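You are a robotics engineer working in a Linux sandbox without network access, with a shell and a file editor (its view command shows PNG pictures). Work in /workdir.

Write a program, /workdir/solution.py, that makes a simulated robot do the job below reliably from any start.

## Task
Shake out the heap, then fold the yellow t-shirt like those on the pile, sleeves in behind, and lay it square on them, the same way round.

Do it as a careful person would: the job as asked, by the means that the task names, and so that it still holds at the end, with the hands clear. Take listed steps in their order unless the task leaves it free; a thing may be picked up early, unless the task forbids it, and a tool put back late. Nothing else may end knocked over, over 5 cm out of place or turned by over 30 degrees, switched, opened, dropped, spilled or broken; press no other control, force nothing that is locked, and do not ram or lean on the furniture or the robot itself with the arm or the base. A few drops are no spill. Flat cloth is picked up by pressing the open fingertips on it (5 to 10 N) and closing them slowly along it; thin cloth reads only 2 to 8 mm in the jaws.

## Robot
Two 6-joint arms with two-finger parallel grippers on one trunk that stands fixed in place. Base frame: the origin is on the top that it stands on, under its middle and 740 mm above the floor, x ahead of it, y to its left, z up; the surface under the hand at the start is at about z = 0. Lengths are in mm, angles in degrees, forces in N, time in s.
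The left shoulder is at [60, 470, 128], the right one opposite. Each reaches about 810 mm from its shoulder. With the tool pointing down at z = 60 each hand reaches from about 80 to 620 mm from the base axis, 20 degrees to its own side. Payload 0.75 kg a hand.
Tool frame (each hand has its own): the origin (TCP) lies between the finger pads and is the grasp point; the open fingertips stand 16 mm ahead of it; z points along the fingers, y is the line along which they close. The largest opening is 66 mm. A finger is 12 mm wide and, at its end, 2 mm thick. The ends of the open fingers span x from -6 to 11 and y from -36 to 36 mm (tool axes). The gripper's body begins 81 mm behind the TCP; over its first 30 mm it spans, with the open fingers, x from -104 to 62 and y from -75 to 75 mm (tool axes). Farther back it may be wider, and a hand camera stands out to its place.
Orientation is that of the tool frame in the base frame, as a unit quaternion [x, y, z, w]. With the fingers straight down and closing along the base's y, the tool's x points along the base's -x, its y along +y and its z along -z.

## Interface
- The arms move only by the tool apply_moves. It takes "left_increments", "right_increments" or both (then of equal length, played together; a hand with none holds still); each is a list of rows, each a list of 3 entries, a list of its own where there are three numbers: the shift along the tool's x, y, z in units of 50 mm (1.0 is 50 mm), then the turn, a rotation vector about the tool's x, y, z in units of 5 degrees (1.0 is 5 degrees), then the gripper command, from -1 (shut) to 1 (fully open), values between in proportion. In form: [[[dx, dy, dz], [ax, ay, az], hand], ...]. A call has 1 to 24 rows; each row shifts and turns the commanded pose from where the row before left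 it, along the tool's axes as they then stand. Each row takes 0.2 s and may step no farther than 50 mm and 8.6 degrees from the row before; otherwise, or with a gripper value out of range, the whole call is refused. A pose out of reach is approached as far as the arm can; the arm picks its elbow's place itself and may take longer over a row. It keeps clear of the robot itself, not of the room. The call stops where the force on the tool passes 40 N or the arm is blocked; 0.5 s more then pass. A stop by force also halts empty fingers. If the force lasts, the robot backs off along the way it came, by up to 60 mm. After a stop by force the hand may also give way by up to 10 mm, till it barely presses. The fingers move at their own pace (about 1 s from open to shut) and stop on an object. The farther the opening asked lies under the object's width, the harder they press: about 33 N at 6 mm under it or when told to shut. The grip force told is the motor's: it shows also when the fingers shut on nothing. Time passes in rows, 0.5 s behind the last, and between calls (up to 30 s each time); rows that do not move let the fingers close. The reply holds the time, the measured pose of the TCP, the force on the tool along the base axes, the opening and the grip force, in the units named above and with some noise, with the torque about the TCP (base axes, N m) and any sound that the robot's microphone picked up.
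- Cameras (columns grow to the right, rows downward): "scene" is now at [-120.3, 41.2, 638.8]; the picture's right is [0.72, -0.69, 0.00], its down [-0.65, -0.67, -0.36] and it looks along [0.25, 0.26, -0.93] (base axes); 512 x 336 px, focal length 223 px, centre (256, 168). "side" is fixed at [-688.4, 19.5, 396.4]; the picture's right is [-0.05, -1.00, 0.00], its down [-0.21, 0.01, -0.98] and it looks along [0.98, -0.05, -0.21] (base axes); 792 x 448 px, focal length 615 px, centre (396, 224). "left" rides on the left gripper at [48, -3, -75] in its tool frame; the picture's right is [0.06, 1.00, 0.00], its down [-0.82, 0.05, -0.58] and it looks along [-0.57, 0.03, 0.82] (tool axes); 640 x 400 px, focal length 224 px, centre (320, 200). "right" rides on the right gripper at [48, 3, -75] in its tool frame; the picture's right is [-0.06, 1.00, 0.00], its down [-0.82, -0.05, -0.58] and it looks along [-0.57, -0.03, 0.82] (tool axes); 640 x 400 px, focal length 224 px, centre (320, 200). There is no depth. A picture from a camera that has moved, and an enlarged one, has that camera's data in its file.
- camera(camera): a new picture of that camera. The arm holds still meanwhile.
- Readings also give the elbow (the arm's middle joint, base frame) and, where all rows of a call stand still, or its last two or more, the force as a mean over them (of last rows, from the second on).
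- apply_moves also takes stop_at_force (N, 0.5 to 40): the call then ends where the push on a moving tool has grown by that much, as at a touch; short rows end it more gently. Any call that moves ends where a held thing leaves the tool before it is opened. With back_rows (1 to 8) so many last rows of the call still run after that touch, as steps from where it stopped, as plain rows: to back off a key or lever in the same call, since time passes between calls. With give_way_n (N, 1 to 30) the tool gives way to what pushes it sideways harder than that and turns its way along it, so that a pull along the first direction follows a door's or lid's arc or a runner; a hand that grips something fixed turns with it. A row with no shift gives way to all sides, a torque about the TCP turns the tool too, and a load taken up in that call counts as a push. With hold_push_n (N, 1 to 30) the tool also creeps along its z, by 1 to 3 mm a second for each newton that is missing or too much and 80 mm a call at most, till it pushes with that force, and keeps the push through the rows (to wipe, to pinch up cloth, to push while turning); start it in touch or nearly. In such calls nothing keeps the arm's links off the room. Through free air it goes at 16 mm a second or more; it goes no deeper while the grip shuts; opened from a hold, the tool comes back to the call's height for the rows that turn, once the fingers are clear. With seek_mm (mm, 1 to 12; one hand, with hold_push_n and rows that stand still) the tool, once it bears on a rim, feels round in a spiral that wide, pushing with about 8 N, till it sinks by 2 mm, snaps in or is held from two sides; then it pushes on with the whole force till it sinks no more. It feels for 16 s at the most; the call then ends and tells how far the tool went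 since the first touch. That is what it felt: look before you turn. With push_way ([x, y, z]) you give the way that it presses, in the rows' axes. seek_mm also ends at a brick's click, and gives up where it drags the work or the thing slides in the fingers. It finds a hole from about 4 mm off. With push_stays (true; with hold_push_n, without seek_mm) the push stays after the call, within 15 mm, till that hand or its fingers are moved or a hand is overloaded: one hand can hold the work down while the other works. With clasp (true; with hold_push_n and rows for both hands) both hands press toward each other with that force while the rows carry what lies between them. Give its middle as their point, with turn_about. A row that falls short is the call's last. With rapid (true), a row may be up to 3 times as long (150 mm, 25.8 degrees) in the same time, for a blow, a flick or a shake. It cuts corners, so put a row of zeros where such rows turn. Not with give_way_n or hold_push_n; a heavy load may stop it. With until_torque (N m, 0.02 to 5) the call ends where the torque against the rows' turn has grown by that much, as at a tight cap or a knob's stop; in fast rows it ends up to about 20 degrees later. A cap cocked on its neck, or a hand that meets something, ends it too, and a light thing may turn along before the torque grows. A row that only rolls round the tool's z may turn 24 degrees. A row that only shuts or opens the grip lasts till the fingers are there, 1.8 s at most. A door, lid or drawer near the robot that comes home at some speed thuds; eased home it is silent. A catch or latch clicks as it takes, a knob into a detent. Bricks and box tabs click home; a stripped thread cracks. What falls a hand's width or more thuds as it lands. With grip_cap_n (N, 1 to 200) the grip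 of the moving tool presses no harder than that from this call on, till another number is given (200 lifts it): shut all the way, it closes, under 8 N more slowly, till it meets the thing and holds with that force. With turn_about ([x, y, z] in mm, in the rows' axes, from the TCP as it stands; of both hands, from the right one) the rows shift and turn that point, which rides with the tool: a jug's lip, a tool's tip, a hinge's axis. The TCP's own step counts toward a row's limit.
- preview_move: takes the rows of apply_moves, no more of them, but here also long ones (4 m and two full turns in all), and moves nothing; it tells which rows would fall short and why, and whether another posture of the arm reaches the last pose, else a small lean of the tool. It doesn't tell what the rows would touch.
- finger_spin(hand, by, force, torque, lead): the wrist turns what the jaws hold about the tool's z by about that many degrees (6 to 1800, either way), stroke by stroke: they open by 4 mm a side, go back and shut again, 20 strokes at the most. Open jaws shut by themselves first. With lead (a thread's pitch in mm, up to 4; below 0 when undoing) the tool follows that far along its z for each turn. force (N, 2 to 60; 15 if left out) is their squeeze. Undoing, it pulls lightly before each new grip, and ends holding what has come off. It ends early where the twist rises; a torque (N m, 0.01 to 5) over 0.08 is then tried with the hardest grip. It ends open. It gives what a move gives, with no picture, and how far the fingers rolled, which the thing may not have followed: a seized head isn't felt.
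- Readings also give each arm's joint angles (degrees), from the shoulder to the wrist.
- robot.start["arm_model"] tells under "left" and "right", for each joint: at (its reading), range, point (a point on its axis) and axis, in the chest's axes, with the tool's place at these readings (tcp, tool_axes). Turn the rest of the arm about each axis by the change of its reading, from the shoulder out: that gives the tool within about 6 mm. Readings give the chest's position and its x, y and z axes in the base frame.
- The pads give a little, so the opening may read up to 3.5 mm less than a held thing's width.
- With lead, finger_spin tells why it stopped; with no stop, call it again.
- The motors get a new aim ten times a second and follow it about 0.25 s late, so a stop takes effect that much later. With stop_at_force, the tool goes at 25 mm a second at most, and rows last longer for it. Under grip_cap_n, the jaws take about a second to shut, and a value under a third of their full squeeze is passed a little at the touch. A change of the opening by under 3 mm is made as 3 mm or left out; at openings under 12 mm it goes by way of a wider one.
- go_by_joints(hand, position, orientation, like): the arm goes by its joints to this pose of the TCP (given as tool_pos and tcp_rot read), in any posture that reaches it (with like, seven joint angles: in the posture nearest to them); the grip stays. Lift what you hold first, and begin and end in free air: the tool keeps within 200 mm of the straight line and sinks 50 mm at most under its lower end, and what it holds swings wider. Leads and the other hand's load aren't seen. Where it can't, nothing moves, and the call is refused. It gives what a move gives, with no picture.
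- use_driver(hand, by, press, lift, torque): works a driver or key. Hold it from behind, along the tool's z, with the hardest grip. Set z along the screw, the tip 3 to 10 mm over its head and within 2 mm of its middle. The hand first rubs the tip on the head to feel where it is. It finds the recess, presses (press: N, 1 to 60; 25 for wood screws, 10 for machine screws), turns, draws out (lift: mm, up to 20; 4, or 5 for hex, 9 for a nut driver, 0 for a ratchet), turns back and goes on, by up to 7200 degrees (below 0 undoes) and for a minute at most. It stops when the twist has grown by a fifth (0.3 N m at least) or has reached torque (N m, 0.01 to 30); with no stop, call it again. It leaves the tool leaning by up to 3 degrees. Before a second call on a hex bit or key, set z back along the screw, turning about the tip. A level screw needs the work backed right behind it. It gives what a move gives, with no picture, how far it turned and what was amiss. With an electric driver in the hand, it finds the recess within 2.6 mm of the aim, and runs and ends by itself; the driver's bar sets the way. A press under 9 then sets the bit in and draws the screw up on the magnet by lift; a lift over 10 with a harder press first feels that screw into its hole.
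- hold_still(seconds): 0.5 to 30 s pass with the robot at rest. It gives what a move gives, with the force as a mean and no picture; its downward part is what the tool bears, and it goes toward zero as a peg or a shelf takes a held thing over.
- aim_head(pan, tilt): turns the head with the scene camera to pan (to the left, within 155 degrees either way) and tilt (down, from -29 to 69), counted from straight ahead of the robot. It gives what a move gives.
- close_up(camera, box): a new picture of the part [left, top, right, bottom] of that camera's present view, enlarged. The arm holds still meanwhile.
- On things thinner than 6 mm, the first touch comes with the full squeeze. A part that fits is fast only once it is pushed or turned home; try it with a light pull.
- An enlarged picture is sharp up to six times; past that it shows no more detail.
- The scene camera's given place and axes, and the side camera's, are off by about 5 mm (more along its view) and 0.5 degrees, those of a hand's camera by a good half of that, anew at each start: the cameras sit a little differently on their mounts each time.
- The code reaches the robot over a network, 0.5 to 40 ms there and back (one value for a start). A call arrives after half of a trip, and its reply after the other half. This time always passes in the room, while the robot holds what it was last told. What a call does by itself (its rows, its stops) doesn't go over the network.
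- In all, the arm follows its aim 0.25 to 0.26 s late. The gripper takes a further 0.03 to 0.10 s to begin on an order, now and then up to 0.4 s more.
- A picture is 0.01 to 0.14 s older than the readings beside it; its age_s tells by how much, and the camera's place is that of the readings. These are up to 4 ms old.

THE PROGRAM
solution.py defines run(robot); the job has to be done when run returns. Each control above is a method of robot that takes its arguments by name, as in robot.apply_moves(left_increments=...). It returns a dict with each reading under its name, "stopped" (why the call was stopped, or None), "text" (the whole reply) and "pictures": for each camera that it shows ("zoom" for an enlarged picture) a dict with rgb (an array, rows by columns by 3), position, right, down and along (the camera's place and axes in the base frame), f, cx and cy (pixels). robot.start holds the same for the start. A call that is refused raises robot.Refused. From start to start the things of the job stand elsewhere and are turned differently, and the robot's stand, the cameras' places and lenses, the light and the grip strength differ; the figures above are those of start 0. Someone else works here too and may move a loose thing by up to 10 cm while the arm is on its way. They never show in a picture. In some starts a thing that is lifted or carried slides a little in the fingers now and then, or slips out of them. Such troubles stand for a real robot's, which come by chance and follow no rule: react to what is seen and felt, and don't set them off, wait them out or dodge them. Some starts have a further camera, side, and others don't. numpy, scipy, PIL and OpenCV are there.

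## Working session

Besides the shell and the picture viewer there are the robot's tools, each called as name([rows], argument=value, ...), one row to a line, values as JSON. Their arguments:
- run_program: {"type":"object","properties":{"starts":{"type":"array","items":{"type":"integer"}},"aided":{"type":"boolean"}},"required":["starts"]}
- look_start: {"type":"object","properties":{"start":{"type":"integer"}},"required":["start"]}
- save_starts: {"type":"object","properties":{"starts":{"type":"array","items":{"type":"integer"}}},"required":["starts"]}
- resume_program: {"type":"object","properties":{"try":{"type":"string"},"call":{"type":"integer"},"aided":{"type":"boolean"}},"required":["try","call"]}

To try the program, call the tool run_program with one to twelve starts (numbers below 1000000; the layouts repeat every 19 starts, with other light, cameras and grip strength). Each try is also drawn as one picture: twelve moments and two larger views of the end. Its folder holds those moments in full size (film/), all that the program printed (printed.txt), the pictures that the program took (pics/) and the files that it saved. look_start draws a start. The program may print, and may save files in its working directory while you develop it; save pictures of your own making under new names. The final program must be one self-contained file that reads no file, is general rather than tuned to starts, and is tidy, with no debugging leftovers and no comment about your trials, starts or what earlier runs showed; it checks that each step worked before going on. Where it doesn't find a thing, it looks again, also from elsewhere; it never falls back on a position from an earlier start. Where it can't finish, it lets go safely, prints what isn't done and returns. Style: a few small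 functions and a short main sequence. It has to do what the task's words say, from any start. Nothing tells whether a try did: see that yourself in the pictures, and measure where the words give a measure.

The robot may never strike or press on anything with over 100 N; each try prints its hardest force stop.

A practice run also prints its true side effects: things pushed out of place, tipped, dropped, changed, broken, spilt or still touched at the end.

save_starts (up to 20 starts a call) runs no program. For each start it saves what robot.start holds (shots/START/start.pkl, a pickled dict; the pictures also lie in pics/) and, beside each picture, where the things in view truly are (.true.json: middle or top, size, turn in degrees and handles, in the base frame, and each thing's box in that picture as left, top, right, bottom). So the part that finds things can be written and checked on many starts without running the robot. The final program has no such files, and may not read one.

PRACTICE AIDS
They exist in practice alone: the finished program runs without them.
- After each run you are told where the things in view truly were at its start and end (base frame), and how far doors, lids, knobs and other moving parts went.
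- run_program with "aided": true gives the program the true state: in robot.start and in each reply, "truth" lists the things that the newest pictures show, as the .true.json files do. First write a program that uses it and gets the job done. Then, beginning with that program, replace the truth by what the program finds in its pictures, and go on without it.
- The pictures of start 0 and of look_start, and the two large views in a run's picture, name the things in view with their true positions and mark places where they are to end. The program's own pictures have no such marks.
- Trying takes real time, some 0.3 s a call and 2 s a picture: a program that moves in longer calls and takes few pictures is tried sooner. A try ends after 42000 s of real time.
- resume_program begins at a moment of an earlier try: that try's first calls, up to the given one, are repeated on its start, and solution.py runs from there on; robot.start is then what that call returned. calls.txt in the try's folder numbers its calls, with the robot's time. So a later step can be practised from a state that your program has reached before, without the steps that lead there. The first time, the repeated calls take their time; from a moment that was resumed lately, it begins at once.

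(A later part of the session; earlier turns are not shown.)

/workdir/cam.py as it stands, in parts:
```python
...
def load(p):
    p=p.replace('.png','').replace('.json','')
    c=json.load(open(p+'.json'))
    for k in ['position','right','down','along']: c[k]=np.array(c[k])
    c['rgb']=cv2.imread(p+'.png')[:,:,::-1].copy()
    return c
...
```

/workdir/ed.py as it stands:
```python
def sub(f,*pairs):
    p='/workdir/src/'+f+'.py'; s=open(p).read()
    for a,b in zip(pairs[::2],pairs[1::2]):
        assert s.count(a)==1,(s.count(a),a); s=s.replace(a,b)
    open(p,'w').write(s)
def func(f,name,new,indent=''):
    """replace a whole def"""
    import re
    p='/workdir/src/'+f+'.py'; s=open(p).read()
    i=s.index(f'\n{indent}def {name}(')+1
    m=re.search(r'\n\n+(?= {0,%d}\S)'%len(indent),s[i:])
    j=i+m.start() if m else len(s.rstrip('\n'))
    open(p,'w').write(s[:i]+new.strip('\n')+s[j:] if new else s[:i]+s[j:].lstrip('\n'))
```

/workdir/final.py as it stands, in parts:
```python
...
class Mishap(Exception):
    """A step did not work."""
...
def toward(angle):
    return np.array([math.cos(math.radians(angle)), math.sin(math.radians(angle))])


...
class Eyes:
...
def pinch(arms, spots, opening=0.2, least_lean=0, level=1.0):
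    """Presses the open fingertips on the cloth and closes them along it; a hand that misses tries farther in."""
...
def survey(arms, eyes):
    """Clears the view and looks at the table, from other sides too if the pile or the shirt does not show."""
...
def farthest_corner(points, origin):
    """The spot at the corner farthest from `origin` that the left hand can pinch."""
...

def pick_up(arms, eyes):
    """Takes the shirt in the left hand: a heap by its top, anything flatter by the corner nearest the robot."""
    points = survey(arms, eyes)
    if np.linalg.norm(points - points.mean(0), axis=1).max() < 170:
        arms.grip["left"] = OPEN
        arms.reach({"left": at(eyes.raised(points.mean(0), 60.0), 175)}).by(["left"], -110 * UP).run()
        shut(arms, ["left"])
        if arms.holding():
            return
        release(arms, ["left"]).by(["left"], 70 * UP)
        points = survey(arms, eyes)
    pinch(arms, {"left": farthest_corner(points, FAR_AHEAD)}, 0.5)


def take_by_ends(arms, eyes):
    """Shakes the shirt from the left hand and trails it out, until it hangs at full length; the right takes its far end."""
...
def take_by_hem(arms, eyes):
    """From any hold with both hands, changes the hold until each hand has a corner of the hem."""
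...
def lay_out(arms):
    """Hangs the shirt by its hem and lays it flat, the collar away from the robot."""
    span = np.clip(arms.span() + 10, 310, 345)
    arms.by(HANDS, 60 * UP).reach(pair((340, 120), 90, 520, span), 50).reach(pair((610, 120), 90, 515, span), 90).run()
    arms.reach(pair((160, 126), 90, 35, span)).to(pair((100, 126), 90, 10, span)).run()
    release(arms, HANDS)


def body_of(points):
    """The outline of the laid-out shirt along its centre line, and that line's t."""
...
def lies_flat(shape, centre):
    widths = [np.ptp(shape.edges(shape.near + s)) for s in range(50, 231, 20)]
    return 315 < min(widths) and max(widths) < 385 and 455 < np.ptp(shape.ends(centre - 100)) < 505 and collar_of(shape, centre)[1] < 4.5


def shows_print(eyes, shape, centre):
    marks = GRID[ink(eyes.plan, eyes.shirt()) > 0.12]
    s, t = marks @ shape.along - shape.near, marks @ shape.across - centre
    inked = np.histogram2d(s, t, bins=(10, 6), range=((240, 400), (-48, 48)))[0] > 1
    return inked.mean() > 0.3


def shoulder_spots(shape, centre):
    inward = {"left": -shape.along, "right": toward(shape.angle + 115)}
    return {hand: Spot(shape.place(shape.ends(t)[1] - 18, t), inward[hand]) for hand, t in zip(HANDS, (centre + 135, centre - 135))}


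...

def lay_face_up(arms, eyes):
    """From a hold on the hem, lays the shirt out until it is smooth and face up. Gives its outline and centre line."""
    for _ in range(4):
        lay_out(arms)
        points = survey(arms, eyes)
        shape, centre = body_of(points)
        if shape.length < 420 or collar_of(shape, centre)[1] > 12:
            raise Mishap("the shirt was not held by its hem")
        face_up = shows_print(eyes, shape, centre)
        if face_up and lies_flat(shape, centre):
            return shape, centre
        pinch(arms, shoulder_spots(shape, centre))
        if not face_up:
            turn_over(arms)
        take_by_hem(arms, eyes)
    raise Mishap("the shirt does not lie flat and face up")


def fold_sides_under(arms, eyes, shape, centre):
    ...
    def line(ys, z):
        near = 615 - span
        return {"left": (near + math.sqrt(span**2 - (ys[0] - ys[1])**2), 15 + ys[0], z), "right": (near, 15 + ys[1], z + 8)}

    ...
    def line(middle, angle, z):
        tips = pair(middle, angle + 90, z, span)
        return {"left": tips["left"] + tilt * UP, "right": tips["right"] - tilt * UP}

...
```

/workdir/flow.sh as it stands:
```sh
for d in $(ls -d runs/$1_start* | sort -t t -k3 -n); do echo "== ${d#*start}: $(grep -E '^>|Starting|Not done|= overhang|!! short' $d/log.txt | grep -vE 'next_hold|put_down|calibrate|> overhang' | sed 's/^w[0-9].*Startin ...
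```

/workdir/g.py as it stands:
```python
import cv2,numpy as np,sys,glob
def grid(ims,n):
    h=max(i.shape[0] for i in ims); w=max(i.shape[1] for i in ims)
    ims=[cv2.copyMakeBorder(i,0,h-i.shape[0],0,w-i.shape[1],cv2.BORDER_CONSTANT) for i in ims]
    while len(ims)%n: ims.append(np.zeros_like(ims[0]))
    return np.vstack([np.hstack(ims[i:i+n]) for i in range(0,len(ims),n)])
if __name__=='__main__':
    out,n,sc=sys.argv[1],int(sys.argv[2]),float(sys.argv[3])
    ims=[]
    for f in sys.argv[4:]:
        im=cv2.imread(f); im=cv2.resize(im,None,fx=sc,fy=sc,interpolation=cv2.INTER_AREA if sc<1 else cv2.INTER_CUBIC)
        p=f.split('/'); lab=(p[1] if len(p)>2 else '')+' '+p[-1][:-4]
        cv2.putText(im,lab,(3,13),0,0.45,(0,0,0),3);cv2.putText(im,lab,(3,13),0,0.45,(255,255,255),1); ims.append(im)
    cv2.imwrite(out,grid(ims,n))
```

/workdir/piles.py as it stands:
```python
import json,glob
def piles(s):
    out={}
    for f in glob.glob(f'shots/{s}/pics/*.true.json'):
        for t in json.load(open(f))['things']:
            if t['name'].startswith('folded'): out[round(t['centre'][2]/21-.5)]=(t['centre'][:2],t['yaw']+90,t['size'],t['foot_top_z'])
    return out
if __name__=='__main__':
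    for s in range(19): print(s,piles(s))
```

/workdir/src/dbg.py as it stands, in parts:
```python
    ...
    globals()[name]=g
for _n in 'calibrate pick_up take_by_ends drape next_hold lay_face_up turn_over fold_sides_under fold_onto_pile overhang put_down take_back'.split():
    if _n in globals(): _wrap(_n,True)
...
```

View /workdir/v/a.png

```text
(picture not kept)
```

```bash
cd /workdir && cat sh.py && ls runs/027_start40 | tr '\n' ' ' && for s in 40 34 37; do echo; echo == $s; grep -E 'fold_onto_pile t=' runs/027_start$s/log.txt | head -14 | cut -c1-200; done
```

```text
"""python3 sh.py run starts names scale ncols [crop]: plan pictures cropped to the work zone"""
import sys,cv2,numpy as np,os,glob
from g import grid
run,starts,names,sc,n=sys.argv[1],sys.argv[2].split(','),sys.argv[3].split(','),float(sys.argv[4]),int(sys.argv[5])
c=eval(sys.argv[6]) if len(sys.argv)>6 else (30,370,60,410)
if starts==['all']: starts=sorted([d.split('start')[-1] for d in glob.glob(f'runs/{run}_start*')],key=int)
ims=[]
for s in starts:
    for f in sorted(set(sum([glob.glob(f'runs/{run}_start{s}/{nm}.png') for nm in names],[]))):
        im=cv2.resize(cv2.imread(f)[c[0]:c[1],c[2]:c[3]],None,fx=sc,fy=sc,interpolation=cv2.INTER_AREA)
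        cv2.putText(im,f'{s} {os.path.basename(f)[:9]}',(3,im.shape[0]-5),0,0.45,(160,0,160),1); ims.append(im)
cv2.imwrite('v/a.png',grid(ims,n)); print(len(ims))
calls.txt data.pkl end1_side.png end1_top.png film film.png log.txt p01_calibrate.png p02_pick_up.png p03_take_by_ends.png p04_take_by_ends.png p05_next_hold.png p06_lay_face_up.png p07_fold_sides_under.png p08_fold_onto_pile.png p09_overhang.png p10_pick_up.png p11_take_by_ends.png p12_take_by_ends.png p13_next_hold.png p14_take_by_ends.png p15_next_hold.png p16_take_by_ends.png p17_next_hold.png p18_lay_face_up.png p19_next_hold.png pics printed.txt solution.py x01_scene.png x01_side.png x02_scene.png x02_side.png x03_scene.png x03_side.png x04_scene.png x04_side.png x05_scene.png x05_side.png x06_scene.png x06_side.png x07_scene.png x07_side.png x08_scene.png x08_side.png x09_scene.png x09_side.png x10_scene.png x10_side.png x11_scene.png x11_side.png 
== 40
w428:196 > fold_onto_pile t= 94.6
      fold_onto_pile t=99.3 real=2124 | l (354,436,207) e(4,-3,-8) ln=1 F(9,-1,3) w=23.1 g=0 | r (328,-398,174) e(-2,2,-11) ln=2 F(-1,0,-6) w=23.4 g=0
      fold_onto_pile t=103.2 real=2150 | l (393,177,8) e(3,0,4) ln=20 F(1,1,11) w=65.8 g=0 | r (385,29,6) e(0,0,2) ln=28 F(0,0,7) w=65.5 g=0
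      fold_onto_pile t=104.9 real=2208 | l (393,176,8) e(4,-1,4) ln=20 F(1,0,10) w=8.6 g=14 | r (388,30,5) e(2,0,3) ln=29 F(-1,-3,7) w=4.7 g=13
      fold_onto_pile t=110.5 real=2399 | l (455,46,166) e(-1,0,-7) ln=19 F(-14,11,-6) w=7.5 g=12 | r (437,-106,161) e(-2,0,-9) ln=25 F(-10,-6,-4) w=4.4 g=15
      fold_onto_pile t=112.5 real=2466 | l (417,-168,160) e(0,2,-13) ln=50 F(-10,18,-3) w=7.3 g=12 | r (387,-316,160) e(1,3,-10) ln=20 F(8,2,0) w=4.4 g=15
      fold_onto_pile t=113.9 real=2514 | l (336,-157,146) e(1,-2,-37) ln=42 F(-2,3,-6) w=7.3 g=11 | r (304,-303,169) e(3,0,-8) ln=5 F(7,4,0) w=4.4 g=14
      fold_onto_pile t=115.0 real=2550 | l (285,-142,170) e(5,-2,-41) ln=37 F(0,-2,-5) w=7.3 g=11 | r (248,-289,194) e(2,0,-7) ln=5 F(6,4,1) w=4.4 g=15
      fold_onto_pile t=116.0 real=2589 | l (227,-129,159) e(5,-2,-22) ln=33 F(1,-6,0) w=7.3 g=12 | r (194,-278,166) e(1,0,-5) ln=4 F(3,6,3) w=4.4 g=14
      fold_onto_pile t=117.6 real=2654 | l (172,-113,82) e(4,1,-30) ln=34 F(4,-12,-1) w=7.3 g=11 | r (139,-266,98) e(0,0,-2) ln=6 F(1,2,3) w=4.4 g=15
      fold_onto_pile t=118.6 real=2704 | l (159,-114,61) e(7,1,-22) ln=34 F(9,-16,2) w=7.5 g=12 | r (123,-262,67) e(1,0,0) ln=6 F(1,0,4) w=4.4 g=14

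== 34
w428:194 > fold_onto_pile t= 220.0
      fold_onto_pile t=224.6 real=4715 | l (354,435,206) e(3,-4,-8) ln=1 F(9,-1,1) w=23.2 g=0 | r (328,-399,175) e(-2,0,-9) ln=2 F(0,0,-5) w=23.2 g=0
      fold_onto_pile t=228.4 real=4738 | l (389,175,7) e(1,0,2) ln=20 F(0,0,9) w=65.8 g=0 | r (391,22,9) e(0,-2,5) ln=26 F(0,-1,10) w=66.1 g=0
      fold_onto_pile t=230.2 real=4797 | l (388,173,6) e(1,-2,3) ln=20 F(-2,1,8) w=6.7 g=21 | r (387,27,9) e(-3,2,5) ln=26 F(-4,-3,10) w=5.8 g=15
      fold_onto_pile t=235.6 real=4973 | l (366,-24,163) e(-1,3,-7) ln=27 F(-7,10,-2) w=6.7 g=20 | r (367,-177,161) e(0,3,-12) ln=22 F(8,6,0) w=4.3 g=33
      fold_onto_pile t=237.2 real=5022 | l (365,-152,159) e(0,1,-11) ln=39 F(-8,17,-4) w=6.4 g=19 | r (362,-306,166) e(0,0,-7) ln=19 F(9,4,0) w=4.3 g=33
      fold_onto_pile t=239.0 real=5069 | l (281,-153,168) e(0,0,-9) ln=41 F(-5,8,-2) w=6.4 g=19 | r (279,-304,173) e(1,0,-4) ln=4 F(5,2,0) w=4.3 g=32
      fold_onto_pile t=240.1 real=5105 | l (230,-151,191) e(3,0,-11) ln=43 F(-9,17,-5) w=6.4 g=19 | r (223,-302,199) e(2,1,-1) ln=4 F(6,3,1) w=4.3 g=33
      fold_onto_pile t=241.5 real=5151 | l (171,-149,168) e(3,0,-7) ln=37 F(-6,16,-4) w=6.4 g=19 | r (166,-303,167) e(1,0,-1) ln=4 F(4,5,4) w=4.3 g=33
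      fold_onto_pile t=242.7 real=5194 | l (117,-147,86) e(3,1,-16) ln=34 F(2,-11,2) w=6.4 g=19 | r (110,-302,99) e(0,-1,0) ln=5 F(2,6,1) w=4.3 g=33
      fold_onto_pile t=243.7 real=5236 | l (98,-146,56) e(4,2,-23) ln=34 F(6,-17,1) w=6.4 g=19 | r (94,-300,70) e(0,-1,2) ln=6 F(0,0,3) w=4.3 g=33

== 37
w428:192 > fold_onto_pile t= 94.9
      fold_onto_pile t=99.7 real=2154 | l (353,439,207) e(2,-1,-8) ln=1 F(7,0,0) w=22.6 g=0 | r (325,-398,174) e(-5,2,-10) ln=2 F(1,0,-5) w=22.6 g=0
      fold_onto_pile t=103.7 real=2181 | l (387,174,7) e(2,1,2) ln=20 F(0,0,11) w=66.0 g=0 | r (383,30,18) e(1,3,13) ln=29 F(0,-1,16) w=65.0 g=0
      fold_onto_pile t=105.4 real=2244 | l (387,172,7) e(2,-1,3) ln=20 F(0,0,10) w=6.5 g=22 | r (384,31,18) e(2,4,11) ln=30 F(2,0,15) w=6.8 g=21
      fold_onto_pile t=111.0 real=2467 | l (455,39,159) e(-2,0,-7) ln=19 F(-13,11,-6) w=6.2 g=21 | r (440,-108,170) e(-4,0,-7) ln=28 F(-12,-7,-3) w=6.5 g=20
      fold_onto_pile t=113.1 real=2539 | l (424,-178,152) e(-1,1,-14) ln=52 F(-11,14,-1) w=6.2 g=21 | r (401,-321,163) e(2,2,-14) ln=20 F(10,3,0) w=6.5 g=20
      fold_onto_pile t=114.4 real=2589 | l (346,-166,138) e(3,0,-39) ln=43 F(6,-11,-1) w=6.2 g=21 | r (315,-310,178) e(1,0,-10) ln=5 F(8,6,0) w=6.5 g=20
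      fold_onto_pile t=115.4 real=2626 | l (290,-155,164) e(6,-1,-40) ln=40 F(0,0,-5) w=6.0 g=21 | r (261,-298,203) e(1,1,-7) ln=4 F(7,5,1) w=6.5 g=20
      fold_onto_pile t=116.7 real=2678 | l (232,-142,159) e(5,0,-15) ln=35 F(-7,14,-5) w=6.0 g=21 | r (205,-289,173) e(0,1,-4) ln=6 F(6,5,4) w=6.5 g=20
      fold_onto_pile t=118.0 real=2733 | l (181,-135,100) e(6,0,-5) ln=34 F(-1,3,1) w=6.0 g=21 | r (152,-283,108) e(-1,-1,1) ln=8 F(1,1,4) w=6.5 g=21
      fold_onto_pile t=119.0 real=2792 | l (165,-129,54) e(11,2,-11) ln=34 F(10,-14,8) w=6.0 g=21 | r (135,-275,73) e(0,0,2) ln=10 F(0,0,4) w=6.5 g=20
```

```bash
cd /workdir && cat > pm.py <<'EOF'
"""pile motion through the cross fold: python3 pm.py RUN[,RUN]"""
import sys,glob,pickle
from final import *
from piles import piles
for r in sys.argv[1].split(','):
  for d in sorted(glob.glob(f'runs/{r}_start*'),key=lambda d:int(d.split('start')[-1])):
    s=int(d.split('start')[-1]); row=''; c0,a0=piles(s%19).get(1,([56,-199],15))[:2]; F=np.array([toward(a0),toward(a0+90)]); rel=lambda q:F@(np.array(q[:2])-c0)
    for o in pickle.load(open(d+'/data.pkl','rb')):
        t=[t for t in o['truth'] or [] if t['name']=='yellow t-shirt']; p=[t for t in o['truth'] or [] if t['name'].startswith('folded') and t['centre'][2]>20]
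        if o['name'][0]=='x' and t:
            L,R=o['tips']['left'],o['tips']['right']
            if np.linalg.norm(L-R)>250 or rel(L)[0]>120 or L[2]<30: continue
            row+=f" |s{rel((L+R)/2)[0]:.0f} z{L[2]:.0f},{R[2]:.0f} n{rel(t[0]['neck'])[0]:.0f} h{rel(t[0]['own_corners'][0])[0]:.0f},{rel(t[0]['own_corners'][1])[0]:.0f} P{p and '%.0f'%rel(p[0]['centre'])[0]}"
        if 'overhang' in o['name'] and row: print(r,s,f"x={c0[0]:.0f}",row,'END',p and '%.0f'%rel(p[0]['centre'])[0]); row=''
EOF
python3 pm.py 026,027; python3 sh.py 027 40 'x0[2-8]_side' 2.0 4 '(150,330,440,680)'
```

```text
026 6 x=124  |s94 z165,171 n225 h193,183 P0 |s38 z180,198 n163 h144,148 P0 |s-18 z174,178 n129 h107,112 P0 |s-77 z77,101 n128 h104,111 P0 |s-92 z62,67 n124 h102,106 P-1 END -1
026 10 x=191  |s92 z162,168 n223 h186,175 P0 |s37 z158,175 n181 h151,157 P0 |s-25 z145,157 n141 h119,128 P0 |s-80 z79,94 n123 h97,106 P0 |s-96 z70,73 n114 h84,97 P0 END 0
026 10 x=191  |s91 z167,174 n213 h144,160 P0 |s38 z173,205 n153 h145,133 P0 |s-20 z171,175 n128 h110,115 P0 |s-78 z100,100 n122 h101,106 P0 |s-97 z61,72 n117 h97,102 P0 END 0
026 12 x=99  |s84 z166,172 n210 h166,188 P0 |s35 z198,202 n139 h120,140 P0 |s-23 z173,174 n122 h78,108 P0 |s-84 z98,99 n119 h76,104 P0 |s-101 z65,69 n114 h74,102 P0 END 0
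026 13 x=78  |s77 z159,164 n224 h189,194 P0 |s27 z147,173 n185 h169,158 P0 |s-37 z132,155 n138 h124,128 P0 |s-91 z76,97 n124 h102,103 P-1 |s-110 z71,68 n112 h84,91 P-1 END -1
026 14 x=208  |s87 z170,173 n208 h178,191 P0 |s32 z172,203 n146 h142,129 P-26 |s-25 z157,172 n127 h117,112 P-26 |s-82 z85,99 n113 h96,102 P-26 |s-102 z65,69 n107 h86,96 P-26 END -26
026 15 x=201  |s84 z161,167 n225 h159,189 P0 |s31 z143,174 n186 h154,159 P0 |s-34 z152,153 n135 h113,125 P0 |s-87 z69,95 n128 h103,112 P0 |s-102 z56,72 n120 h99,104 P0 END 0
026 16 x=135  |s77 z162,172 n218 h182,169 P0 |s22 z176,198 n155 h140,131 P0 |s-35 z165,176 n128 h98,99 P0 |s-92 z79,102 n123 h90,95 P0 |s-111 z57,67 n112 h79,88 P0 END 0
026 21 x=236  |s89 z135,165 n217 h166,177 P0 |s26 z149,172 n162 h159,149 P0 |s-32 z159,149 n138 h110,125 P0 |s-90 z72,92 n114 h94,98 P0 |s-103 z58,67 n104 h85,93 P0 END 0
026 21 x=236  |s83 z162,168 n220 h113,162 P0 |s32 z181,199 n152 h139,134 P0 |s-29 z165,170 n133 h114,100 P0 |s-84 z82,103 n124 h91,87 P0 |s-105 z58,64 n110 h84,77 P0 END 0
026 26 x=134  |s86 z142,164 n224 h128,180 P0 |s32 z146,168 n190 h130,140 P0 |s-31 z134,157 n132 h132,108 P-1 |s-88 z74,97 n121 h108,79 P-1 |s-103 z58,69 n111 h103,70 P-1 END -1
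026 28 x=183  |s83 z162,160 n236 h162,166 P0 |s28 z156,167 n187 h139,138 P0 |s-32 z138,146 n144 h112,109 P0 |s-88 z84,90 n130 h81,80 P0 |s-105 z61,62 n113 h70,72 P0 END 0
026 36 x=188  |s79 z148,176 n217 h169,169 P0 |s26 z162,183 n162 h131,128 P-1 |s-38 z145,162 n133 h94,98 P-1 |s-91 z78,105 n122 h81,88 P-1 |s-108 z55,77 n108 h72,80 P-1 END -1
026 36 x=188  |s76 z157,188 n215 h171,151 P-1 |s30 z160,208 n164 h129,123 P-6 |s-33 z164,183 n131 h85,85 P-6 |s-89 z85,108 n127 h81,84 P-6 |s-108 z56,77 n119 h77,82 P-6 END -6
027 19 x=76  |s86 z139,173 n232 h201,193 P0 |s31 z166,192 n164 h151,129 P-16 |s-26 z169,176 n126 h118,115 P-16 |s-79 z98,98 n122 h106,106 P-16 |s-100 z63,68 n118 h99,102 P-16 END -16
027 19 x=76  |s67 z150,171 n217 h186,171 P-16 |s15 z173,192 n156 h139,124 P-16 |s-43 z160,176 n120 h106,101 P-16 |s-95 z98,100 n115 h99,94 P-16 |s-117 z62,66 n105 h91,89 P-16 END -16
027 30 x=56  |s85 z173,171 n204 h174,172 P0 |s32 z193,188 n146 h133,137 P0 |s-24 z172,170 n126 h96,99 P0 |s-78 z97,99 n123 h93,97 P0 |s-98 z66,64 n117 h84,90 P0 END 0
027 31 x=99  |s81 z166,173 n206 h163,182 P0 |s32 z191,198 n145 h124,140 P0 |s-29 z167,169 n126 h81,109 P0 |s-82 z95,99 n123 h78,106 P0 |s-100 z64,69 n114 h73,99 P0 END 0
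027 32 x=78  |s87 z167,172 n212 h194,181 P0 |s36 z168,193 n161 h156,146 P0 |s-22 z147,174 n141 h134,134 P0 |s-76 z81,102 n128 h117,118 P0 |s-96 z67,68 n117 h106,109 P0 END 0
027 33 x=208  |s89 z153,171 n249 h153,146 P0 |s33 z171,197 n173 h131,129 P0 |s-23 z172,165 n149 h97,91 P0 |s-79 z73,98 n149 h92,88 P0 |s-96 z59,71 n137 h82,78 P0 END 0
027 34 x=201  |s79 z168,173 n213 h140,161 P0 |s25 z191,199 n140 h136,125 P-25 |s-32 z168,167 n126 h118,110 P-25 |s-87 z86,99 n119 h105,98 P-25 |s-105 z56,70 n112 h99,90 P-25 END -25
027 37 x=248  |s84 z138,178 n209 h184,166 P0 |s28 z164,203 n150 h154,120 P0 |s-29 z159,173 n126 h116,96 P0 |s-82 z100,108 n114 h100,85 P0 |s-99 z54,73 n109 h97,83 P0 END 0
027 40 x=236  |s87 z146,169 n214 h186,199 P0 |s31 z170,194 n152 h153,133 P-56 |s-26 z159,166 n129 h123,113 P-56 |s-83 z82,98 n111 h101,103 P-56 |s-98 z61,67 n105 h96,100 P-56 END -56
027 55 x=188  |s97 z159,186 n222 h171,177 P0 |s46 z156,203 n176 h136,142 P0 |s-13 z161,180 n134 h109,135 P0 |s-65 z85,108 n140 h105,132 P0 |s-85 z57,75 n133 h94,124 P0 END 0
7
```

View /workdir/v/a.png

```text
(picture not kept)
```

```bash
cd /workdir && ls runs | sed 's/_start.*//' | uniq -c | tr '\n' ' '; python3 pm.py 019,020,021; for r in 018 019 020 021; do f=$(ls -d runs/${r}_start* | head -1); echo $r; grep -A6 -E 'clear_of_mast = ' $f/solution.py | cut -c1-160; done; python3 ev.py 020,021 | cut -c1-70; sed -n 1,200p runs/027_start40/calls.txt | awk 'NR>=78 && NR<=100' | cut -c1-110
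```

```text
      1 002       1 003       4 004      12 005       1 006      12 007       1 008       1 009       1 010       1 011       1 012       1 013       1 014       1 015       8 016       1 017      12 018      12 019       1 020      12 021       1 022       1 023       1 024       1 025      12 026      12 027 018
    clear_of_mast = {"left": turned(tool_axes(angle - 90), at(toward(130), 0), 35), "right": tool_axes(angle + 90, 5)}
    arms.to(line(pile + 20 * way, angle, 175), clear_of_mast, step=35).to(line(pile - 83 * way, angle, 97), step=30)
    arms.to(line(pile - 101 * way, angle, 68), step=25).run()
    release(arms, HANDS, -0.1).by(HANDS, np.array([60.0, 0.0, 100.0]))


def overhang(arms, eyes):
019
    clear_of_mast = {"left": turned(tool_axes(angle - 90), at(toward(130), 0), 35), "right": tool_axes(angle + 90, 5)}
    arms.to(line(pile + 20 * way, angle, 175), clear_of_mast, step=35).to(line(pile - 83 * way, angle, 97), step=30)
    arms.to(line(pile - 101 * way, angle, 68), step=25).run()
    release(arms, HANDS, -0.1).by(HANDS, np.array([60.0, 0.0, 100.0]))


def overhang(arms, eyes):
020
    clear_of_mast = {"left": turned(tool_axes(angle - 90), at(toward(130), 0), 35), "right": tool_axes(angle + 90, 5)}
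    arms.to(line(pile + 20 * way, angle, 175), clear_of_mast, step=35).to(line(pile - 83 * way, angle, 97), step=30)
    arms.to(line(pile - 101 * way, angle, 68), step=25).run()
    release(arms, HANDS, -0.1).by(HANDS, np.array([60.0, 0.0, 100.0]))


def overhang(arms, eyes):
021
    clear_of_mast = {"left": turned(tool_axes(angle - 90), at(toward(130), 0), 35), "right": tool_axes(angle + 90, 5)}
    arms.to(line(pile + 20 * way, angle, 175), clear_of_mast, step=35).to(line(pile - 83 * way, angle, 97), step=30)
    arms.to(line(pile - 101 * way, angle, 68), step=25).run()
    release(arms, HANDS, -0.1).by(HANDS, np.array([60.0, 0.0, 100.0]))


def overhang(arms, eyes):
021 0 seen [3. 3.] moved (array([-2., -0.]), 1.0) NR,FR,FL,NL [ -98. -
021 3 seen [2. 1.] moved (array([-10.,   4.]), -2.0) NR,FR,FL,NL [-136
021 4 seen [ 4. -2.] moved (array([-30.,  -5.]), -12.0) NR,FR,FL,NL [-
021 7 seen [ 1. -7.] moved (array([-1., -0.]), 0.0) NR,FR,FL,NL [-132.
021 8 seen [-6. -4.] moved (array([-14.,   3.]), 0.0) NR,FR,FL,NL [-12
021 11 seen [-1. -5.] moved (array([0., 0.]), 0.0) NR,FR,FL,NL [-130. 
021 17 seen [-2.  3.] moved (array([0., 0.]), 0.0) NR,FR,FL,NL [-109. 
021 18 seen [-3. -5.] moved (array([0., 0.]), 0.0) NR,FR,FL,NL [-108. 
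78 99.3 s close_up
79 99.3 s close_up
80 99.4 s close_up
81 99.7 s camera
82 103.2 s apply_moves
83 104.9 s apply_moves
84 104.9 s camera
85 105.0 s camera
86 110.5 s apply_moves
87 110.5 s camera
88 110.5 s camera
89 112.5 s apply_moves
90 112.5 s camera
91 112.5 s camera
92 113.9 s apply_moves
93 114.0 s camera
94 114.0 s camera
95 115.0 s apply_moves
96 115.0 s camera
97 115.0 s camera
98 116.0 s apply_moves
99 116.0 s camera
100 116.0 s camera
```

```bash
cd /workdir && python3 sh.py 027 24,27,32,74 'p*next_hold,p*lay_face_up' 0.62 9
```

```text
36
```

View /workdir/v/a.png

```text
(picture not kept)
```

```bash
cd /workdir && cat > holds.py <<'EOF'
"""true holds at each next_hold: python3 holds.py RUNS.  h0,h1 hem, c2,c3 cuffs, n neck"""
import sys,glob,pickle
from final import *
for r in sys.argv[1].split(','):
  for d in sorted(glob.glob(f'runs/{r}_start*'),key=lambda d:int(d.split('start')[-1])):
    row=''; fits=re.findall(r'= fit_draped \[([\d.]+)',open(d+'/log.txt').read())
    for o in pickle.load(open(d+'/data.pkl','rb')):
        t=[t for t in o['truth'] or [] if t['name']=='yellow t-shirt']
        if not t: continue
        P=np.array(t[0]['own_corners']+[t[0]['neck']])
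        def w(h):
            D=np.linalg.norm(P-o['tips'][h],axis=1); k=np.argmin(D); return ['h0','h1','c2','c3','n'][k]+(f'~{D[k]:.0f}' if D[k]>45 else '')
        if 'next_hold' in o['name']: row+=f" [{w('left')} {w('right')} {fits.pop(0)[1:] if fits else ''}]"
        elif 'by_ends' in o['name']: row+=' e:'+w('left')
        elif 'lay_face' in o['name']: row+=' LAY'+('+' if P[0,1]>P[1,1] else '-')
        elif 'pick_up' in o['name']: row+=' |'
    print(r,d.split('start')[-1],row)
EOF
python3 holds.py 018,019,021,026,027
```

```text
018 0 
018 1 
018 2 
018 3 
018 4 
018 5 
018 7 
018 8 
018 9 
018 11 
018 17 
018 18 
019 0  | e:h1~93 e:c3 [c3 c2 .76] [h0 c2 .92] [c3 c2 .95] LAY+ | e:h1 [h1 c3 .82] LAY+ | e:c3
019 1  | e:h1~101 e:c3 [c3 c2 .75] [h0 c2 .90] | | | | |
019 2  | e:h1~120 e:c3 [c3 c2 .75] [c3 h1 .93] [c3 c2 .94] | | | | |
019 3  | e:h1~149 e:c3 [c3 c2 .76] [h0 c2 .93] [c3 c2 .90] LAY+ LAY+ LAY+ | | | |
019 4  | e:h1~121 e:c3 [c3 h1 .67] e:h0 [h0 c2 .94] [c3 c2 .94] LAY+ | e:h1 [h1~45 c3 .94] [c2 c3 .95]
019 5  | e:h1~117 e:c3 [c3 c2 .94] LAY+ | e:h0~60 [h0~57 c2 .90] [c3~46 c2 .94] | e:c3 [c3 c2 .96]
019 7  | e:h1~94 e:c3 [c3 c2 .97] LAY+ | e:h1~67 [h1~67 c3 .83] LAY- LAY+
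019 8  | e:h1~117 e:c3 [c3 c2 .94] LAY+ | e:h1 [h1 c3 .88] [c2 c3 .95] LAY- |
019 9  | e:h1~109 e:c3 [c3 h1 .91] [c3 c2 .93] LAY+ | e:h1 [h1 c3 .89] [c2 c3 .93] LAY-
019 11  | e:h1~128 e:c3 [c3 c2 .75] [h0 c2 .91] | | | | |
019 17  | e:h1~120 e:c3 [c3 c2 .76] [h0 c2 .95] [c3 c2 .95] LAY+ | e:n~70 [n~69 h1 .96] LAY+
019 18  | e:h1~125 e:c3 [c3 c2 .76] [h0 c2 .94] [c3 c2 .94] LAY+ | e:h1~67 [h1~61 n .52] e:c3 [c3 c2 .95]
021 0  | e:h1~95 e:c3 [c3 c2 .95] LAY+
021 1  | e:h1~142 e:c3 [c3 h1 .56] e:h0 [h0 c2 .97] [c3 c2 .91] LAY+ |
021 2  | e:h1~130 e:c3 e:h1 [h1 n~47 .85] e:c2 [c2 c3 .96] LAY-
021 3  | e:h1~154 e:c3 [c3 c2 .96] LAY+
021 4  | e:h1~126 e:c3 [c3 c2 .96] LAY+
021 5  | e:h1~121 e:n e:h1 [h1 n .92] e:h0 [h0 n .53] e:h1 [h1 c3 .95] [c2 c3 .91]
021 7  | e:h1~127 e:c3 [c3 h1 .91] [c3 c2 .96] LAY+
021 8  | e:h1~121 e:c3 [c3 c2 .96] LAY+
021 9  | e:h1~103 e:c3 [c3 h1 .76] e:c2 [c2 h0 .92] [c2 c3 .92] LAY-
021 11  | e:h1~136 e:c3 [c3 h1 .87] [c3 c2 .93] LAY+
021 17  | e:h1~125 e:c3 [c3 h1~46 .91] [c3 c2 .95] LAY+
021 18  | e:h1~136 e:c3 [c3 c2 .92] LAY+
026 6  | e:h1~140 e:c3 [c3 c2 .97] LAY+ | e:h1~53 [h1~52 n~73 .74] e:c2 [c2 c3 .96] LAY- LAY+ | |
026 10  | e:h1~89 e:c3 [c3 c2 .96] LAY+ | e:h0 [h0 c2 .67] e:c3 [c3 c2 .98] LAY+
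026 12  | e:h1~143 e:c3 [c3 c2 .97] LAY+ | e:h1 [h1 n .91] e:h0 [h0 c2 .89] e:c3 [c3 c2 .97] LAY+
026 13  | e:h1~97 e:c3 [c3 c2 .97] LAY+ | e:n~62 [n~64 h1 .95] e:h0 [h0 c2 .95] [c3 c2 .95] LAY+
026 14  | e:h1~117 e:c3 [c3 h1 .73] e:h0 [h0 c2 .95] [c3 c2 .93] LAY+ | e:n~83 | e:h1~99 e:c3 [c3 h1~114 .63]
026 15  | e:h1~137 e:n~68 [c3 h1 .38] e:h0~54 [h0~53 n .72] e:c3 [c3 c2 .95] LAY+
026 16  | e:h1~139 e:c3 [c3 h1 .94] [c3 c2 .94] LAY+ | | e:h0 [h0 c2~61 .96] e:c3 [c3 c2 .97] | e:c2
026 21  | e:h1~131 e:c3 [c3 c2 .99] LAY+ | e:h0 [h0 c2 .89] [c3 c2 .90] LAY+
026 23  | e:h1~146 e:c3 [c3 c2 .96] | | e:h1~63 [h1~62 c3~68 .92] e:h0 [h0 c2~94 .80] e:h1 [h1 n .90] e:h0 [h0 c2~70 .89] e:c3 [c3 h1 .64]
026 26  | e:h1~104 e:c3 [c3 c2 .96] LAY+ | e:h1 [h1 n~91 .83] e:c2 [c2 c3 .98] LAY- LAY+
026 28  | e:h1~87 e:c3 [c3 h1 .58] e:h0 [h0 c2 .94] [c3 c2 .97] LAY+
026 36  | e:h1~118 e:c3 [c3 c2 .97] LAY+ | e:h0 [h0 c2 .92] [c3 c2 .94] LAY+
027 19  | e:h1~131 e:c3 [c3 c2 .94] LAY+ | e:h0 e:c2~73 [c2~68 h0 .80] e:c3 [c3 h1 .94] [c3 c2 .95] LAY+
027 24  | e:h1~116 e:n e:h1 [h1 n .85] e:h0 [h0 n .85] e:h1 [h1 c3 .81] e:h0 [h0 c2 .89] [h0 c3 .93] [c2 c3 .91] LAY- [c3~110 c2~78 .81] e:h1 [h1 c3 .93] [c2 c3 .95]
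027 27  | e:h1~118 e:c3 [c3 h1 .77] e:c2 [c2 h0 .95] [c2 c3 .95] LAY- [c3~109 c2~99 .76] e:h1~72 [h1~63 n .87] e:c2 [c2 c3 .96] LAY- [c3~124 c2~96 .77] e:h0~53 [h0~82 c2 .89]
027 30  | e:h1~140 e:c3 [c3 c2 .97] LAY+ | e:h1 [h1 n~68 .93] | e:c3 e:c2 [c2 h0 .92] [c2 c3 .96] LAY-
027 31  | e:h1~130 e:c3 [c3 c2 .96] LAY+ | e:h1 e:n~95 [n~95 h0~124 .72] e:h1~145 e:c3 [c3 h1~59 .77] e:h0~46 [h0~51 c2 .89] [c3 c2 .96]
027 32  | e:h1~123 e:c3~102 [c3~96 h1 .54] e:c2~60 [c2~64 h0 .91] LAY- [h0 c2~152 .63] e:n [n h1 .95] [h0 h1 .94] LAY+
027 33  | e:h1~98 e:n~92 [c3~87 h1 .86] [c2 h1 .62] e:c3~68 [c3~72 h1 .91] [h0 h1 .88] LAY+
027 34  | e:h1~135 e:c3 [c3 h1 .52] e:c2~86 e:h0 [h0 n .50] e:c3 [c3 c2 .96] LAY+ [c3~99 c2~122 .94] LAY+
027 37  | e:h1~128 e:c3 [c3 c2 .97] LAY+ | e:h0 [h0 c2~57 .89] [h0 c3 .66] e:c2 [c2 h0 .87] [c2 c3 .86] e:h0 [h0 c2 .95] [c3 c2 .91]
027 40  | e:h1~131 e:c3 [c3 c2 .95] LAY+ | e:h1 e:n~52 [n h0~77 .76] e:h1~82 [h1~88 n .40] e:c2 [c2 c3 .95] LAY- [c3~104 c2~50 .75]
027 55  | e:h1~111 e:c3 [c3 h1 .95] [c3 c2 .95] LAY+
027 74  | e:h1~132 e:c3 e:h1 [h1 n~76 .87] e:c2 [c2 c3 .95] LAY- [c3 c2~56 .67] e:h1 [h1 c3 .86] [c2 c3 .93] LAY- [c3~46 c2~89 .69] e:h1 [h1 c3~108 .97]
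```

```bash
cd /workdir && cat > /tmp/p4.py <<'EOF'
from ed import *
func('d_task','shoulder_spots','')
func('d_task','turn_over','')
func('d_task','lay_face_up','''
def lay_face_up(arms, eyes):
    """Shakes the shirt out and lays it down until it is smooth and face up. Gives its outline and centre line.

    The cuff that the left hand starts from decides which face comes up."""
    pick_up(arms, eyes)
    for _ in range(4):
        take_by_ends(arms, eyes)
        take_by_hem(arms, eyes)
        lay_out(arms)
        points = survey(arms, eyes)
        shape, centre = body_of(points)
        face_up = shows_print(eyes, shape, centre)
        if face_up and lies_flat(shape, centre):
            return shape, centre
        pinch(arms, {"left": farthest_corner(points, (200, -1500 if face_up else 1500))}, 0.4)
    raise Mishap("the shirt does not lie flat and face up")
''')
sub('d_task','''            pick_up(arms, eyes)
            take_by_ends(arms, eyes)
            take_by_hem(arms, eyes)
            fold_sides''','''            fold_sides''')
sub('dbg','lay_face_up turn_over','lay_face_up lay_out')
EOF
PYTHONPATH=. python3 /tmp/p4.py; sed -i "s/next_hold|put_down/lay_face_up|next_hold|put_down/; s/s\/lay_face_up\/LAY/s\/lay_out\/LAY/" flow.sh
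python3 - <<'EOF'
import pickle
for s in (40,19):
    D=pickle.load(open(f'/workdir/runs/027_start{s}/data.pkl','rb')); o=[o for o in D if 'fold_onto' in o['name']][0]; print(s,o['pile'],o['offset'])
EOF
grep -n "fold_onto_pile t=" runs/027_start19/log.txt | sed -n '4,8p' | cut -c1-170; grep -E "^(8[0-9]|9[0-6]) " runs/027_start19/calls.txt | tr '\n' ';'
```

```text
40 (array([ 234.45433758, -209.26963243]), -12.308013916015625) [-1.84853164 -1.49190694  0.        ]
19 (array([  67.61326749, -249.16585671]), -3.8568038940429688) [-16.9323473   -2.30066159   0.        ]
63:      fold_onto_pile t=104.9 real=2263 | l (387,170,7) e(1,-1,3) ln=20 F(-3,0,9) w=6.7 g=16 | r (386,25,14) e(4,0,8) ln=29 F(-1,-3,11) w=6.4 g=19
64:      fold_onto_pile t=110.5 real=2485 | l (259,-23,162) e(0,4,-7) ln=23 F(-4,11,-2) w=6.4 g=16 | r (250,-175,167) e(-2,3,-7) ln=23 F(5,7,0) w=6.1 g=18
65:      fold_onto_pile t=112.2 real=2535 | l (251,-184,159) e(1,0,-9) ln=35 F(-5,20,-6) w=6.4 g=16 | r (239,-333,172) e(0,1,-3) ln=20 F(7,2,2) w=6.1 g=18
66:      fold_onto_pile t=113.6 real=2589 | l (166,-181,139) e(2,-2,-35) ln=37 F(5,-24,1) w=6.1 g=16 | r (156,-330,173) e(0,0,-1) ln=5 F(4,5,3) w=6.1 g=18
67:      fold_onto_pile t=114.8 real=2632 | l (116,-177,166) e(8,-3,-40) ln=37 F(0,-3,-4) w=6.1 g=16 | r (98,-328,192) e(-1,-2,-7) ln=4 F(0,2,-6) w=6.1 g=19
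80 99.6 s camera;81 103.2 s apply_moves;82 104.9 s apply_moves;83 104.9 s camera;84 105.0 s camera;85 110.5 s apply_moves;86 110.6 s camera;87 110.6 s camera;88 112.2 s apply_moves;89 112.2 s camera;90 112.2 s camera;91 113.6 s apply_moves;92 113.6 s camera;93 113.7 s camera;94 114.8 s apply_moves;95 114.9 s camera;96 114.9 s camera;
```

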